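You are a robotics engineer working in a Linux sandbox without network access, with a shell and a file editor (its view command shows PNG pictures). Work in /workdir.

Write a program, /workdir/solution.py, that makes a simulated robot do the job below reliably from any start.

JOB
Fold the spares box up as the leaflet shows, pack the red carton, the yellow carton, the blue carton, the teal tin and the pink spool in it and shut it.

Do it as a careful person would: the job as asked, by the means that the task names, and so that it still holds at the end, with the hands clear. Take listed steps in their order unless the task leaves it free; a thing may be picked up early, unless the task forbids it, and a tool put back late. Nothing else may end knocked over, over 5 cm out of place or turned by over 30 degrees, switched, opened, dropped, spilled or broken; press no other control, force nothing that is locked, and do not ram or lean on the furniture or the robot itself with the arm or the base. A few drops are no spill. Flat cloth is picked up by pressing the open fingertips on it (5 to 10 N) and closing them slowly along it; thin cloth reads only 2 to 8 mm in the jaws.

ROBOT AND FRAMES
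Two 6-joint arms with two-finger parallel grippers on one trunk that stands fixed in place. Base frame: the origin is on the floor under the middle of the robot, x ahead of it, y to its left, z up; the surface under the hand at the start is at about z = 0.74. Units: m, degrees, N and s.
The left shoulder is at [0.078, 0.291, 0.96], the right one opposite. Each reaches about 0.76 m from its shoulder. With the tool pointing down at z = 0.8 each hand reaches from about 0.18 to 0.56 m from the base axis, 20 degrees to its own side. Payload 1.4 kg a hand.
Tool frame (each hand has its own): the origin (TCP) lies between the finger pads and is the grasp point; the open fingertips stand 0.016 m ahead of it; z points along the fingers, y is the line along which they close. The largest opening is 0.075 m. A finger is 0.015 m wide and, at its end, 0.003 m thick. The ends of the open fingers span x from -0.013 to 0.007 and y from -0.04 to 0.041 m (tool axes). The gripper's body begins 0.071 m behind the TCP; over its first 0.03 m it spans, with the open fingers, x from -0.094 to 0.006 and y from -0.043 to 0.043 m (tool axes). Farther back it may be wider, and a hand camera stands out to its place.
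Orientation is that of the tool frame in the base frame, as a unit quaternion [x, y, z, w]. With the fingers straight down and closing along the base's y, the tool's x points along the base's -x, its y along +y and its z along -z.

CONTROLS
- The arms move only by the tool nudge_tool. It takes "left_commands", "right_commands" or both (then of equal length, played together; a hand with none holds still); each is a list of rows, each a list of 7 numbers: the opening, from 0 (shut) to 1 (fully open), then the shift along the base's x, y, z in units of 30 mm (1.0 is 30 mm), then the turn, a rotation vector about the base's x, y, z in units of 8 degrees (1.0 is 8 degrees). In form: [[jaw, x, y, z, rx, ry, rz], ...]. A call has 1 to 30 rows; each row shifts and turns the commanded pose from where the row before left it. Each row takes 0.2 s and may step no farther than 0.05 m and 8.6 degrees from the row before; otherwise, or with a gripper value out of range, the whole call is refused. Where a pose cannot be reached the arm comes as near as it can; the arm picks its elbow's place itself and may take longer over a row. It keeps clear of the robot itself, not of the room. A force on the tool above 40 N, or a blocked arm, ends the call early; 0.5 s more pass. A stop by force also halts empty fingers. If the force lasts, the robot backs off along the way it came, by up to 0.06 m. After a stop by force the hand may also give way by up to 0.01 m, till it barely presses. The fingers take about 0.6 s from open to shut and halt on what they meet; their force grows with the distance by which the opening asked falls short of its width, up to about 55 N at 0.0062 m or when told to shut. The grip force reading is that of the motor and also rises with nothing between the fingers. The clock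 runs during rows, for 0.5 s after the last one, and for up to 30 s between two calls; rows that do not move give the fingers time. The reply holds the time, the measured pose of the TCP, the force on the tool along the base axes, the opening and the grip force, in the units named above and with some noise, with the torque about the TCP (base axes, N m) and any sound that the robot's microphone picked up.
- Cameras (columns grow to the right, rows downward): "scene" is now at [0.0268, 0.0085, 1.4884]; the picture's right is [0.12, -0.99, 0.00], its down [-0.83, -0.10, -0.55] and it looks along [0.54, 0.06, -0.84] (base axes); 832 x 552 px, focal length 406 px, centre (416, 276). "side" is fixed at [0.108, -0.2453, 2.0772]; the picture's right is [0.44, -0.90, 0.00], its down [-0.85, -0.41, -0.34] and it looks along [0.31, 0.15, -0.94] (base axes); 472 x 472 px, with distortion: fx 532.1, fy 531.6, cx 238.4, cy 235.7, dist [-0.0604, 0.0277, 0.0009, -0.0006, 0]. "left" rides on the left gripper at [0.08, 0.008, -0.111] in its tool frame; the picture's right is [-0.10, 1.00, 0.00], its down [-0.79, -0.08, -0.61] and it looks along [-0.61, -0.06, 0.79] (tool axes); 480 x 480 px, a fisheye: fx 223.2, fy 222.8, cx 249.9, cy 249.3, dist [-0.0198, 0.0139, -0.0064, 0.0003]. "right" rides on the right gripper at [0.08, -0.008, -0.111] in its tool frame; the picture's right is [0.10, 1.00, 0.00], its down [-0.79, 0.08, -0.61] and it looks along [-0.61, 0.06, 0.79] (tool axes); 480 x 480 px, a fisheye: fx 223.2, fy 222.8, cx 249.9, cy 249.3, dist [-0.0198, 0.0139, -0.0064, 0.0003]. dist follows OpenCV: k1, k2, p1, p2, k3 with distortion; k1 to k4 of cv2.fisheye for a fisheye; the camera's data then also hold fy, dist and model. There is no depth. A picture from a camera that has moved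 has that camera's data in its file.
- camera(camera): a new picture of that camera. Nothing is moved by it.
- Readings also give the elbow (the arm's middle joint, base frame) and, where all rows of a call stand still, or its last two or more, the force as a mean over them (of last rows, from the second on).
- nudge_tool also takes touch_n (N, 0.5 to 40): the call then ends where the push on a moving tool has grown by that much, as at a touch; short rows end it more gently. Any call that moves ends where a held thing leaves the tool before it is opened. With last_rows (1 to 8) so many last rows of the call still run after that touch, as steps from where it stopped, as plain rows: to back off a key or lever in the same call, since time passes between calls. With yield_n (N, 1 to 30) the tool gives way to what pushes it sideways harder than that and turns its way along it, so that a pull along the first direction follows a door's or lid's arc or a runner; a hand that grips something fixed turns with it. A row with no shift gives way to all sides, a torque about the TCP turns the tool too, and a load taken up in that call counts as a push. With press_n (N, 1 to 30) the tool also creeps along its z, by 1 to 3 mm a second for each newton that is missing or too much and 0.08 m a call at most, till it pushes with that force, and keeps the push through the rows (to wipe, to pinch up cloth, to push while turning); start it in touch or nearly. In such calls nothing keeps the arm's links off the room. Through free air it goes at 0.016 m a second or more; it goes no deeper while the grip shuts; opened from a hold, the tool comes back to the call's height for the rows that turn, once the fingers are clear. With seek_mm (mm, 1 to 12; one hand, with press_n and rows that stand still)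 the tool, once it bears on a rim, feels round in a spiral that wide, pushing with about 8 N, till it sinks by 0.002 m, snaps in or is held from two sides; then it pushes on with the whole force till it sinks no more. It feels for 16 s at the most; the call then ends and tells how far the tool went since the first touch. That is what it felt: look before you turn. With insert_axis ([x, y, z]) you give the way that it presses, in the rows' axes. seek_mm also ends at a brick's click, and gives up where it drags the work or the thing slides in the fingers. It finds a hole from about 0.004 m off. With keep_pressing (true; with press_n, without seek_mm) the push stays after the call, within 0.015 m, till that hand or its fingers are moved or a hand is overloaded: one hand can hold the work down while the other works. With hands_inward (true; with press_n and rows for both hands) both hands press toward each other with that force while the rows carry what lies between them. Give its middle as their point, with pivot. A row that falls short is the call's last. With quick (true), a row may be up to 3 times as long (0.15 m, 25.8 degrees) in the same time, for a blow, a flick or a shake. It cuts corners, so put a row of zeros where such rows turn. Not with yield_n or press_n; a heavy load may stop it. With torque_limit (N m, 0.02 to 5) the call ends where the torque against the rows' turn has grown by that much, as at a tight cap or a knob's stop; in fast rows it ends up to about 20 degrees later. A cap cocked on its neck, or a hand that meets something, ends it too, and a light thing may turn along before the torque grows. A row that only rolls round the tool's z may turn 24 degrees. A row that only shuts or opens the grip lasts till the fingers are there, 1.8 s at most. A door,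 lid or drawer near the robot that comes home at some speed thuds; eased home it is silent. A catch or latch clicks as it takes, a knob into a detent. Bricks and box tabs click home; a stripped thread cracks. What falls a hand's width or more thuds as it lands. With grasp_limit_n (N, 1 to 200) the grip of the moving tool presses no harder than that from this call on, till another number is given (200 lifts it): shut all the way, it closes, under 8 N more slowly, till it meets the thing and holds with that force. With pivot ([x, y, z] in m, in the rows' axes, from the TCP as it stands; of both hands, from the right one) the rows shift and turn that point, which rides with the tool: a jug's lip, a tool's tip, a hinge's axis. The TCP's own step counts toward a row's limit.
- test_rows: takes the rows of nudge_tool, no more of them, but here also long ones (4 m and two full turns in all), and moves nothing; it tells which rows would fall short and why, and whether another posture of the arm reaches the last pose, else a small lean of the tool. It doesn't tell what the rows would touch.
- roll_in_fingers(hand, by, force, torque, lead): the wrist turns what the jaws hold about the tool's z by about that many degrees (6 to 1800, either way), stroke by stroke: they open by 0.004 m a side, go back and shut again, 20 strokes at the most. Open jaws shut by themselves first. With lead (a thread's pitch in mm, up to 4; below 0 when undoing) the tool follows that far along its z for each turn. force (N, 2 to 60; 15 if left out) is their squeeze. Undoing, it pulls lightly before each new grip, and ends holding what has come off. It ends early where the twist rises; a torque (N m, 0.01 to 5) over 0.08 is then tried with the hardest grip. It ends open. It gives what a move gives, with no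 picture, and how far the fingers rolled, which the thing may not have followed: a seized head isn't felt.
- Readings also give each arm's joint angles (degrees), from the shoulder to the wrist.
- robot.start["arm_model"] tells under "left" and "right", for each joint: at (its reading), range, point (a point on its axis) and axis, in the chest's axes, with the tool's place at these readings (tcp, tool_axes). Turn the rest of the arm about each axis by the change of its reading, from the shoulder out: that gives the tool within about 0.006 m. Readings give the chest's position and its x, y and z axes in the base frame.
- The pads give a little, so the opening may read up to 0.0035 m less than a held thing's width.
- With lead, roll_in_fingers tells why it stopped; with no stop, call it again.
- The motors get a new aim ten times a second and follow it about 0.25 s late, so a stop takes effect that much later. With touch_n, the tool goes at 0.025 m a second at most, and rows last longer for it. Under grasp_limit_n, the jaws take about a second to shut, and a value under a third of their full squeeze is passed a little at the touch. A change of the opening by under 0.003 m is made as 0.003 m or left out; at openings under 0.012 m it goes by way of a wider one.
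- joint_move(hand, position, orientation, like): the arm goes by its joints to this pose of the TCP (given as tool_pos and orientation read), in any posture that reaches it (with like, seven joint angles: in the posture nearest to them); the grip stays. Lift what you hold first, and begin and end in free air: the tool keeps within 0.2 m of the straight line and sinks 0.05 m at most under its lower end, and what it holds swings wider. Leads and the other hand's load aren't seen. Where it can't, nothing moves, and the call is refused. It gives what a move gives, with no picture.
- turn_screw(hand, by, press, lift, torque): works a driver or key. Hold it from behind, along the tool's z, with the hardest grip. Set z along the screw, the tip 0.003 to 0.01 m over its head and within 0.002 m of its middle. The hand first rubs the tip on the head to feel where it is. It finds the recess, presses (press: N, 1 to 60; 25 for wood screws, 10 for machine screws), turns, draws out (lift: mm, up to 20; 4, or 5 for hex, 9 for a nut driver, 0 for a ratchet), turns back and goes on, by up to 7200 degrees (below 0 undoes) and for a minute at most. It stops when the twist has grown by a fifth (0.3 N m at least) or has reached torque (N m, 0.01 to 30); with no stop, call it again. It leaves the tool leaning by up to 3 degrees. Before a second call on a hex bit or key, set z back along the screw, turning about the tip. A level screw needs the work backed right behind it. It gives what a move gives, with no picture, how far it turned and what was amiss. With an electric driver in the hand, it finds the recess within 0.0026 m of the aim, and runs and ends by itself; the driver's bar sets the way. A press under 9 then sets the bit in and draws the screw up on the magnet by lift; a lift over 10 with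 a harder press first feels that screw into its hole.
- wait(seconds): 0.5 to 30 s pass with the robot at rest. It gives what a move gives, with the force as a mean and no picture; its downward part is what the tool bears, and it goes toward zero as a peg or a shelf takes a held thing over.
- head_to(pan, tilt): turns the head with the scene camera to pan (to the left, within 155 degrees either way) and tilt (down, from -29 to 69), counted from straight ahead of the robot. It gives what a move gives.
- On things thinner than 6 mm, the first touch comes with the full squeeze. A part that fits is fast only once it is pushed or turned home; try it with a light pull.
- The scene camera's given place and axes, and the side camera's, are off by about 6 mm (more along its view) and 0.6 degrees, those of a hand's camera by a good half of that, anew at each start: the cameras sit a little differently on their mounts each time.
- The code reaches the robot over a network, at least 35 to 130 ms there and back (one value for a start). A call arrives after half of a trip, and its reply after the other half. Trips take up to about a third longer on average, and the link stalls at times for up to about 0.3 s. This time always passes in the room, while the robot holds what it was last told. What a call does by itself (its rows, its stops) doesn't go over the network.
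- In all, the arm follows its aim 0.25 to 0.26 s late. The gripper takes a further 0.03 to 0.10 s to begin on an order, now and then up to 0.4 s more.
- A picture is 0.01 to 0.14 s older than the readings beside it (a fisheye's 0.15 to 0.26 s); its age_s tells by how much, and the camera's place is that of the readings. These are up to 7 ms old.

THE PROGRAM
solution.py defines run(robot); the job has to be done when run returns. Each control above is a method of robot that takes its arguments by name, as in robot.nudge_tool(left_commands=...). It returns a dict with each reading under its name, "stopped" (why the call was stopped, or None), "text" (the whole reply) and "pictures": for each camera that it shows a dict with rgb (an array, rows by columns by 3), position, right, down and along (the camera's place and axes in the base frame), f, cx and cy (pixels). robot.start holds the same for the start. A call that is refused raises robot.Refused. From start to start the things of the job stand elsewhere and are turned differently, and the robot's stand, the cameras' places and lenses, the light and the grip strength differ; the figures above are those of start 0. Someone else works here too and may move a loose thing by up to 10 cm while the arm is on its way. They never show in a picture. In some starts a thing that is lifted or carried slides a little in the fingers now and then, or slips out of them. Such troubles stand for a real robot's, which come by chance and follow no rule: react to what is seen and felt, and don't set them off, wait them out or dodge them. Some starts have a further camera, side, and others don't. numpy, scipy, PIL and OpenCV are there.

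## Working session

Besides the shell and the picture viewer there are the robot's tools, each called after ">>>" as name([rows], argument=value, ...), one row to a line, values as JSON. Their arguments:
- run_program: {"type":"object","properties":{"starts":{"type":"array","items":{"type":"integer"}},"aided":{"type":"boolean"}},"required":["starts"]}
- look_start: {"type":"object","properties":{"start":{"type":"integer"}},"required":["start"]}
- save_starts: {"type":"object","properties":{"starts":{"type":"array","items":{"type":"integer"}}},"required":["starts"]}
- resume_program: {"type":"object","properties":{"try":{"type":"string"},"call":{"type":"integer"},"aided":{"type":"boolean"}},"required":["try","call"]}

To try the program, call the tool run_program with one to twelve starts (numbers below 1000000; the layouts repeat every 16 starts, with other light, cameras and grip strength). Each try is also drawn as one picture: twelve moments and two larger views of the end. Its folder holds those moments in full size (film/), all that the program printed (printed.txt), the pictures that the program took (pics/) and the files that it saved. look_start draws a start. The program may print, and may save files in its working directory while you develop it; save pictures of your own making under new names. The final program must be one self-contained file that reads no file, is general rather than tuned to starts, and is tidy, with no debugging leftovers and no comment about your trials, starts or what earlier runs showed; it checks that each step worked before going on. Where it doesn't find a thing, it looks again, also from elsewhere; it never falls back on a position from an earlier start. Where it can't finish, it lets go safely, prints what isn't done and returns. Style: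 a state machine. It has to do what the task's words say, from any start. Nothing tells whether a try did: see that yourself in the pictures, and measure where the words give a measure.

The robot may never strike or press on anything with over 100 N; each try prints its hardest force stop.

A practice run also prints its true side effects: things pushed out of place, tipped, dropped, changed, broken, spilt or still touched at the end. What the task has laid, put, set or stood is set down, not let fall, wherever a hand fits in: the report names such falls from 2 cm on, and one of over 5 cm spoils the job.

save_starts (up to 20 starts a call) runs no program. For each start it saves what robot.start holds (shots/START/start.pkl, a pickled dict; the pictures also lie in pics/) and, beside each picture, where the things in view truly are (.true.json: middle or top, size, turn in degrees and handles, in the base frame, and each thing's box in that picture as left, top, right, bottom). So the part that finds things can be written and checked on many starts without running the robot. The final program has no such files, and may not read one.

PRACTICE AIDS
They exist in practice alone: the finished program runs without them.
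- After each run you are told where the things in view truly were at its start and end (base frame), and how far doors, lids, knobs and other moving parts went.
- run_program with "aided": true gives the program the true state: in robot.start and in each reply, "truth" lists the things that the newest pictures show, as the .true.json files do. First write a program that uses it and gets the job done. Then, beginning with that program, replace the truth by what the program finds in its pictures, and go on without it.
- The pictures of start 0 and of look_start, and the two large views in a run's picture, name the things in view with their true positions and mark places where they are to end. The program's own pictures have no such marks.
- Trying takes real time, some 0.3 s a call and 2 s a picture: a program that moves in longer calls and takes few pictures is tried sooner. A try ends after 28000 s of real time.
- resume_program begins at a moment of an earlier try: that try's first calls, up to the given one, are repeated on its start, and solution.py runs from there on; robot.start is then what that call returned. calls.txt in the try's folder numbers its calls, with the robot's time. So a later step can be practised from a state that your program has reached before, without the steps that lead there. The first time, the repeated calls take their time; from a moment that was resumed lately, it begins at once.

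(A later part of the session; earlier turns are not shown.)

>>> run_program(starts=[11,3,2,13], aided=true)

```text
start 11: the program ran to its end; ended at 1392 s after 557 calls; force stops 1, the hardest at 40 N; side effects: none; picture: runs/071_start11/film.png
truly, at the start (base frame, m): spares box middle [0.439, -0.161, 0.741], turned -179.0 degrees; red carton middle [0.283, 0.11, 0.751], turned -91.0 degrees; spares box inside top [0.439, -0.163, 0.743], turned -179.0 degrees; yellow carton middle [0.372, 0.09, 0.751], turned -105.0 degrees; blue carton middle [0.527, 0.086, 0.751], turned -97.0 degrees; teal tin middle [0.365, 0.164, 0.751], turned -97.0 degrees; pink spool middle [0.477, 0.172, 0.748], turned -100.0 degrees; spares box right side middle [0.313, -0.163, 0.741], turned to 0.0 degrees (shut 90.0, open 0.0); spares box right back ear middle [0.316, -0.279, 0.741], turned to 0.0 degrees (shut 90.0, open 0.0); spares box right front ear middle [0.311, -0.046, 0.741], turned to -0.0 degrees (shut 90.0, open 0.0); spares box back wall middle [0.442, -0.277, 0.741], turned to -0.0 degrees (shut 90.0, open 0.0); spares box front wall middle [0.437, -0.045, 0.741], turned to -0.0 degrees (shut 90.0, open 0.0); spares box wall top middle [0.437, -0.017, 0.741], turned to -0.0 degrees (shut 90.0, open 0.0); spares box inner wall middle [0.436, 0.011, 0.741], turned to 0.0 degrees (shut 90.0, open 0.0); spares box left side middle [0.566, -0.159, 0.741], turned to 0.0 degrees (shut 90.0, open 0.0); spares box left back ear middle [0.568, -0.274, 0.741], turned to 0.0 degrees (shut 90.0, open 0.0)
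truly, at the end (base frame, m): spares box middle [0.344, -0.108, 0.742], turned -159.0 degrees; red carton middle [0.283, 0.11, 0.751], turned -91.0 degrees; spares box inside top [0.345, -0.11, 0.743], turned -159.0 degrees; yellow carton middle [0.372, 0.09, 0.751], turned -105.0 degrees; blue carton middle [0.527, 0.086, 0.751], turned -97.0 degrees; teal tin middle [0.365, 0.164, 0.751], turned -97.0 degrees; pink spool middle [0.477, 0.172, 0.748], turned -100.0 degrees; spares box right lid wing middle [0.321, -0.366, 0.742], turned to 0.0 degrees (shut 90.0, open 0.0); spares box lid flap middle [0.467, -0.419, 0.742], turned to 0.0 degrees (shut 90.0, open 0.0); spares box lid middle [0.428, -0.32, 0.741], turned to 0.0 degrees (shut 90.0, open 0.0); spares box right back ear middle [0.308, -0.22, 0.766], turned to 84.9 degrees (shut 90.0, open 0.0); spares box back wall middle [0.387, -0.217, 0.741], turned to -0.0 degrees (shut 90.0, open 0.0); spares box left lid wing middle [0.537, -0.28, 0.742], turned to 0.1 degrees (shut 90.0, open 0.0); spares box right side middle [0.25, -0.146, 0.766], turned to 89.8 degrees (shut 90.0, open 0.0)
truly, parts that move: spares box right side turns from 90 (shut) to 0 (open) degrees: 0 at the start, 0 to 161.5 on the way, 89.8 at the end; spares box right back ear turns from 90 (shut) to 0 (open) degrees: 0 at the start, -78.9 to 159.2 on the way, 84.9 at the end; spares box right front ear turns from 90 (shut) to 0 (open) degrees: -0 at the start, -78.9 to 157.8 on the way, 87.2 at the end; spares box back wall turns from 90 (shut) to 0 (open) degrees: -0 at the start, -1.5 to 0.3 on the way, -0 at the end; spares box front wall turns from 90 (shut) to 0 (open) degrees: -0 at the start, -1.3 to 90.7 on the way, 52.2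 at the end; spares box wall top turns from 90 (shut) to 0 (open) degrees: -0 at the start, -0.3 to 97.1 on the way, 56.6 at the end; spares box inner wall turns from 90 (shut) to 0 (open) degrees: 0 at the start, -0.4 to 61.1 on the way, 32.6 at the end; spares box left side turns from 90 (shut) to 0 (open) degrees: 0 at the start, 0 to 160.8 on the way, 88.4 at the end
Trouble while rolling the inner wall over: stopped in row 23 (right hand): the force on the tool passed its limit at 40 N (the readings are from after the stop); the commanded pose is now the measured one
Not done: rolling the inner wall over, locking the tabs, raising the lid, folding the wings, folding the flap, packing the spares, shutting the lid

start 3: the program ran to its end; ended at 1129 s after 479 calls; force stops 0; side effects: none; picture: runs/071_start3/film.png
truly, at the start (base frame, m): spares box middle [0.398, -0.147, 0.741], turned 167.0 degrees; red carton middle [0.271, 0.109, 0.751], turned -90.0 degrees; spares box inside top [0.398, -0.149, 0.743], turned 167.0 degrees; yellow carton middle [0.364, 0.141, 0.751], turned -80.0 degrees; blue carton middle [0.513, 0.09, 0.751], turned -108.0 degrees; teal tin middle [0.359, 0.225, 0.751], turned -117.0 degrees; pink spool middle [0.44, 0.189, 0.748], turned -122.0 degrees; spares box right side middle [0.275, -0.118, 0.741], turned to 0.0 degrees (shut 90.0, open 0.0); spares box inner wall middle [0.438, 0.019, 0.741], turned to 0.0 degrees (shut 90.0, open 0.0); spares box right front ear middle [0.303, -0.004, 0.741], turned to -0.0 degrees (shut 90.0, open 0.0); spares box wall top middle [0.432, -0.007, 0.741], turned to -0.0 degrees (shut 90.0, open 0.0); spares box right back ear middle [0.249, -0.231, 0.741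], turned to 0.0 degrees (shut 90.0, open 0.0); spares box front wall middle [0.425, -0.034, 0.741], turned to -0.0 degrees (shut 90.0, open 0.0); spares box back wall middle [0.371, -0.26, 0.741], turned to -0.0 degrees (shut 90.0, open 0.0); spares box right lid wing middle [0.231, -0.345, 0.741], turned to 0.0 degrees (shut 90.0, open 0.0); spares box left front ear middle [0.548, -0.062, 0.741], turned to -0.0 degrees (shut 90.0, open 0.0)
truly, at the end (base frame, m): spares box middle [0.407, -0.138, 0.742], turned -164.0 degrees; red carton middle [0.271, 0.109, 0.751], turned -90.0 degrees; spares box inside top [0.408, -0.14, 0.743], turned -164.0 degrees; yellow carton middle [0.364, 0.141, 0.751], turned -80.0 degrees; blue carton middle [0.513, 0.09, 0.751], turned -108.0 degrees; teal tin middle [0.359, 0.225, 0.751], turned -117.0 degrees; pink spool middle [0.44, 0.189, 0.748], turned -122.0 degrees; spares box right lid wing middle [0.358, -0.392, 0.742], turned to 0.0 degrees (shut 90.0, open 0.0); spares box lid flap middle [0.498, -0.459, 0.742], turned to 0.0 degrees (shut 90.0, open 0.0); spares box lid middle [0.469, -0.357, 0.742], turned to -0.0 degrees (shut 90.0, open 0.0); spares box right back ear middle [0.36, -0.246, 0.767], turned to 85.4 degrees (shut 90.0, open 0.0); spares box back wall middle [0.439, -0.25, 0.742], turned to 0.0 degrees (shut 90.0, open 0.0)
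truly, parts that move: spares box right side turns from 90 (shut) to 0 (open) degrees: 0 at the start, 0 to 161.2 on the way, 88 at the end; spares box inner wall turns from 90 (shut) to 0 (open) degrees: 0 at the start, 0 to 110.8 on the way, 56.3 at the end; spares box right front ear turns from 90 (shut) to 0 (open) degrees: -0 at the start, -78.9 to 156.9 on the way, 85 at the end; spares box wall top turns from 90 (shut) to 0 (open) degrees: -0 at the start, -0.2 to 93.4 on the way, 48.6 at the end; spares box right back ear turns from 90 (shut) to 0 (open) degrees: 0 at the start, -78.9 to 159.2 on the way, 85.4 at the end; spares box front wall turns from 90 (shut) to 0 (open) degrees: -0 at the start, -3.1 to 90.6 on the way, 30.1 at the end; spares box back wall turns from 90 (shut) to 0 (open) degrees: -0 at the start, -1.1 to 0.7 on the way, 0 at the end; spares box right lid wing turns from 90 (shut) to 0 (open) degrees: 0 at the start, 0 to 0 on the way, 0 at the end
Not done: rolling the inner wall over, locking the tabs, raising the lid, folding the wings, folding the flap, packing the spares, shutting the lid

start 2: the program ran to its end; ended at 1123 s after 463 calls; force stops 0; side effects: none; picture: runs/071_start2/film.png
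truly, at the start (base frame, m): spares box middle [0.495, -0.096, 0.741], turned -175.0 degrees; red carton middle [0.392, 0.19, 0.751], turned -72.0 degrees; spares box inside top [0.495, -0.098, 0.743], turned -175.0 degrees; yellow carton middle [0.468, 0.182, 0.751], turned -104.0 degrees; blue carton middle [0.556, 0.165, 0.751], turned -125.0 degrees; teal tin middle [0.44, 0.273, 0.751], turned -89.0 degrees; pink spool middle [0.574, 0.274, 0.748], turned -110.0 degrees; spares box right front ear middle [0.359, 0.01, 0.741], turned to -0.0 degrees (shut 90.0, open 0.0); spares box right side middle [0.369, -0.107, 0.741], turned to 0.0 degrees (shut 90.0, open 0.0); spares box right back ear middle [0.379, -0.222, 0.741], turned to 0.0 degrees (shut 90.0, open 0.0); spares box front wall middle [0.485, 0.02, 0.741], turned to -0.0 degrees (shut 90.0, open 0.0); spares box wall top middle [0.482, 0.048, 0.741], turned to -0.0 degrees (shut 90.0, open 0.0); spares box inner wall middle [0.48, 0.075, 0.741], turned to 0.0 degrees (shut 90.0, open 0.0); spares box back wall middle [0.505, -0.212, 0.741], turned to -0.0 degrees (shut 90.0, open 0.0); spares box right lid wing middle [0.399, -0.336, 0.741], turned to 0.0 degrees (shut 90.0, open 0.0); spares box left front ear middle [0.61, 0.032, 0.741], turned to -0.0 degrees (shut 90.0, open 0.0)
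truly, at the end (base frame, m): spares box middle [0.457, -0.091, 0.741], turned -175.0 degrees; red carton middle [0.392, 0.19, 0.751], turned -72.0 degrees; spares box inside top [0.457, -0.092, 0.743], turned -175.0 degrees; yellow carton middle [0.468, 0.182, 0.751], turned -104.0 degrees; blue carton middle [0.556, 0.165, 0.751], turned -125.0 degrees; teal tin middle [0.44, 0.273, 0.751], turned -89.0 degrees; pink spool middle [0.574, 0.274, 0.748], turned -110.0 degrees; spares box right lid wing middle [0.363, -0.331, 0.742], turned to 0.1 degrees (shut 90.0, open 0.0); spares box lid flap middle [0.489, -0.423, 0.742], turned to 0.0 degrees (shut 90.0, open 0.0); spares box lid middle [0.479, -0.317, 0.741], turned to -0.0 degrees (shut 90.0, open 0.0)
truly, parts that move: spares box right front ear turns from 90 (shut) to 0 (open) degrees: -0 at the start, -78.9 to 157.6 on the way, 87.3 at the end; spares box right side turns from 90 (shut) to 0 (open) degrees: 0 at the start, 0 to 161.4 on the way, 89.9 at the end; spares box right back ear turns from 90 (shut) to 0 (open) degrees: 0 at the start, -75.9 to 161.7 on the way, 85.9 at the end; spares box front wall turns from 90 (shut) to 0 (open) degrees: -0 at the start, -1.3 to 90.6 on the way, 52.1 at the end; spares box wall top turns from 90 (shut) to 0 (open) degrees: -0 at the start, -0.3 to 75.1 on the way, 31 at the end; spares box inner wall turns from 90 (shut) to 0 (open) degrees: 0 at the start, 0 to 122.6 on the way, 70.8 at the end; spares box back wall turns from 90 (shut) to 0 (open) degrees: -0 at the start, -0.8 to 0.7 on the way, -0 at the end; spares box right lid wing turns from 90 (shut) to 0 (open) degrees: 0 at the start, 0 to 0.1 on the way, 0.1 at the end
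Not done: rolling the inner wall over, locking the tabs, raising the lid, folding the wings, folding the flap, packing the spares, shutting the lid

start 13: the program ran to its end; ended at 1364 s after 604 calls; force stops 0; side effects: spares right side is still touched; picture: runs/071_start13/film.png
truly, at the start (base frame, m): spares box middle [0.452, -0.198, 0.741], turned 168.0 degrees; red carton middle [0.317, 0.13, 0.751], turned -77.0 degrees; spares box inside top [0.451, -0.2, 0.743], turned 168.0 degrees; yellow carton middle [0.456, 0.123, 0.751], turned -89.0 degrees; blue carton middle [0.563, 0.09, 0.751], turned -109.0 degrees; teal tin middle [0.412, 0.198, 0.751], turned -73.0 degrees; pink spool middle [0.49, 0.212, 0.748], turned -100.0 degrees; spares box right front ear middle [0.353, -0.057, 0.741], turned to -0.0 degrees (shut 90.0, open 0.0); spares box right side middle [0.328, -0.172, 0.741], turned to 0.0 degrees (shut 90.0, open 0.0); spares box front wall middle [0.476, -0.084, 0.741], turned to -0.0 degrees (shut 90.0, open 0.0); spares box wall top middle [0.482, -0.057, 0.741], turned to -0.0 degrees (shut 90.0, open 0.0); spares box right back ear middle [0.305, -0.285, 0.741], turned to 0.0 degrees (shut 90.0, open 0.0); spares box inner wall middle [0.487, -0.03, 0.741], turned to 0.0 degrees (shut 90.0, open 0.0); spares box back wall middle [0.428, -0.312, 0.741], turned to -0.0 degrees (shut 90.0, open 0.0); spares box left front ear middle [0.599, -0.109, 0.741], turned to -0.0 degrees (shut 90.0, open 0.0); spares box left side middle [0.575, -0.224, 0.741], turned to 0.0 degrees (shut 90.0, open 0.0)
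truly, at the end (base frame, m): spares box middle [0.536, -0.123, 0.741], turned 98.0 degrees; red carton middle [0.317, 0.13, 0.751], turned -77.0 degrees; spares box inside top [0.535, -0.123, 0.743], turned 98.0 degrees; yellow carton middle [0.456, 0.123, 0.751], turned -89.0 degrees; blue carton middle [0.563, 0.09, 0.751], turned -109.0 degrees; teal tin middle [0.412, 0.198, 0.751], turned -73.0 degrees; pink spool middle [0.49, 0.212, 0.748], turned -100.0 degrees; spares box right side middle [0.522, -0.023, 0.766], turned to 90.3 degrees (shut 90.0, open 0.0); spares box right lid wing middle [0.316, -0.037, 0.819], turned to 0.0 degrees (shut 90.0, open 0.0); spares box right front ear middle [0.614, -0.039, 0.766], turned to 89.6 degrees (shut 90.0, open 0.0); spares box right back ear middle [0.437, -0.063, 0.766], turned to 86.2 degrees (shut 90.0, open 0.0); spares box lid flap middle [0.251, -0.164, 0.881], turned to -6.0 degrees (shut 90.0, open 0.0); spares box inner wall middle [0.62, -0.111, 0.768], turned to 98.7 degrees (shut 90.0, open 0.0); spares box lid middle [0.335, -0.152, 0.817], turned to 11.3 degrees (shut 90.0, open 0.0); spares box wall top middle [0.624, -0.111, 0.791], turned to 80.4 degrees (shut 90.0, open 0.0); spares box front wall middle [0.627, -0.11, 0.766], turned to 89.5 degrees (shut 90.0, open 0.0)
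truly, parts that move: spares box right front ear turns from 90 (shut) to 0 (open) degrees: -0 at the start, -76.9 to 156.4 on the way, 89.6 at the end; spares box right side turns from 90 (shut) to 0 (open) degrees: 0 at the start, 0 to 160.6 on the way, 90.3 at the end; spares box front wall turns from 90 (shut) to 0 (open) degrees: -0 at the start, -1.2 to 90.6 on the way, 89.5 at the end; spares box wall top turns from 90 (shut) to 0 (open) degrees: -0 at the start, -0.2 to 97.6 on the way, 80.4 at the end; spares box right back ear turns from 90 (shut) to 0 (open) degrees: 0 at the start, -76.8 to 162.3 on the way, 86.2 at the end; spares box inner wall turns from 90 (shut) to 0 (open) degrees: 0 at the start, 0 to 109.9 on the way, 98.7 at the end; spares box back wall turns from 90 (shut) to 0 (open) degrees: -0 at the start, -0.5 to 29.6 on the way, 26.9 at the end; spares box left front ear turns from 90 (shut) to 0 (open) degrees: -0 at the start, -47.2 to 154.7 on the way, 89.6 at the end
clear: a hand fell short of its way
Trouble while getting the hands clear: a hand fell short of its way
Trouble while getting the hands clear: a hand fell short of its way
Trouble while getting the hands clear: a hand fell short of its way
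Trouble while getting the hands clear: a hand fell short of its way
Trouble while getting the hands clear: a hand fell short of its way
Trouble while getting the hands clear: a hand fell short of its way
Trouble while getting the hands clear: a hand fell short of its way
Trouble while getting the hands clear: a hand fell short of its way
Trouble while getting the hands clear: a hand fell short of its way
Trouble while getting the hands clear: a hand fell short of its way
Trouble while getting the hands clear: a hand fell short of its way
Trouble while getting the hands clear: a hand fell short of its way
Trouble while getting the hands clear: a hand fell short of its way
Trouble while getting the hands clear: a hand fell short of its way
Trouble while getting the hands clear: a hand fell short of its way
Trouble while getting the hands clear: a hand fell short of its way
Trouble while getting the hands clear: a hand fell short of its way
Trouble while getting the hands clear: a hand fell short of its way
Trouble while getting the hands clear: a hand fell short of its way
Trouble while getting the hands clear: a hand fell short of its way
Trouble while getting the hands clear: a hand fell short of its way
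Trouble while getting the hands clear: a hand fell short of its way
Trouble while getting the hands clear: a hand fell short of its way
Trouble while getting the hands clear: a hand fell short of its way
Trouble while getting the hands clear: a hand fell short of its way
Trouble while getting the hands clear: a hand fell short of its way
Trouble while getting the hands clear: a hand fell short of its way
Trouble while getting the hands clear: a hand fell short of its way
Trouble while getting the hands clear: a hand fell short of its way
Trouble while getting the hands clear: a hand fell short of its way
Trouble while getting the hands clear: a hand fell short of its way
Trouble while getting the hands clear: a hand fell short of its way
Trouble while getting the hands clear: a hand fell short of its way
Trouble while getting the hands clear: a hand fell short of its way
Trouble while getting the hands clear: a hand fell short of its way
Not done: folding the wings, folding the flap, packing the spares, shutting the lid
```

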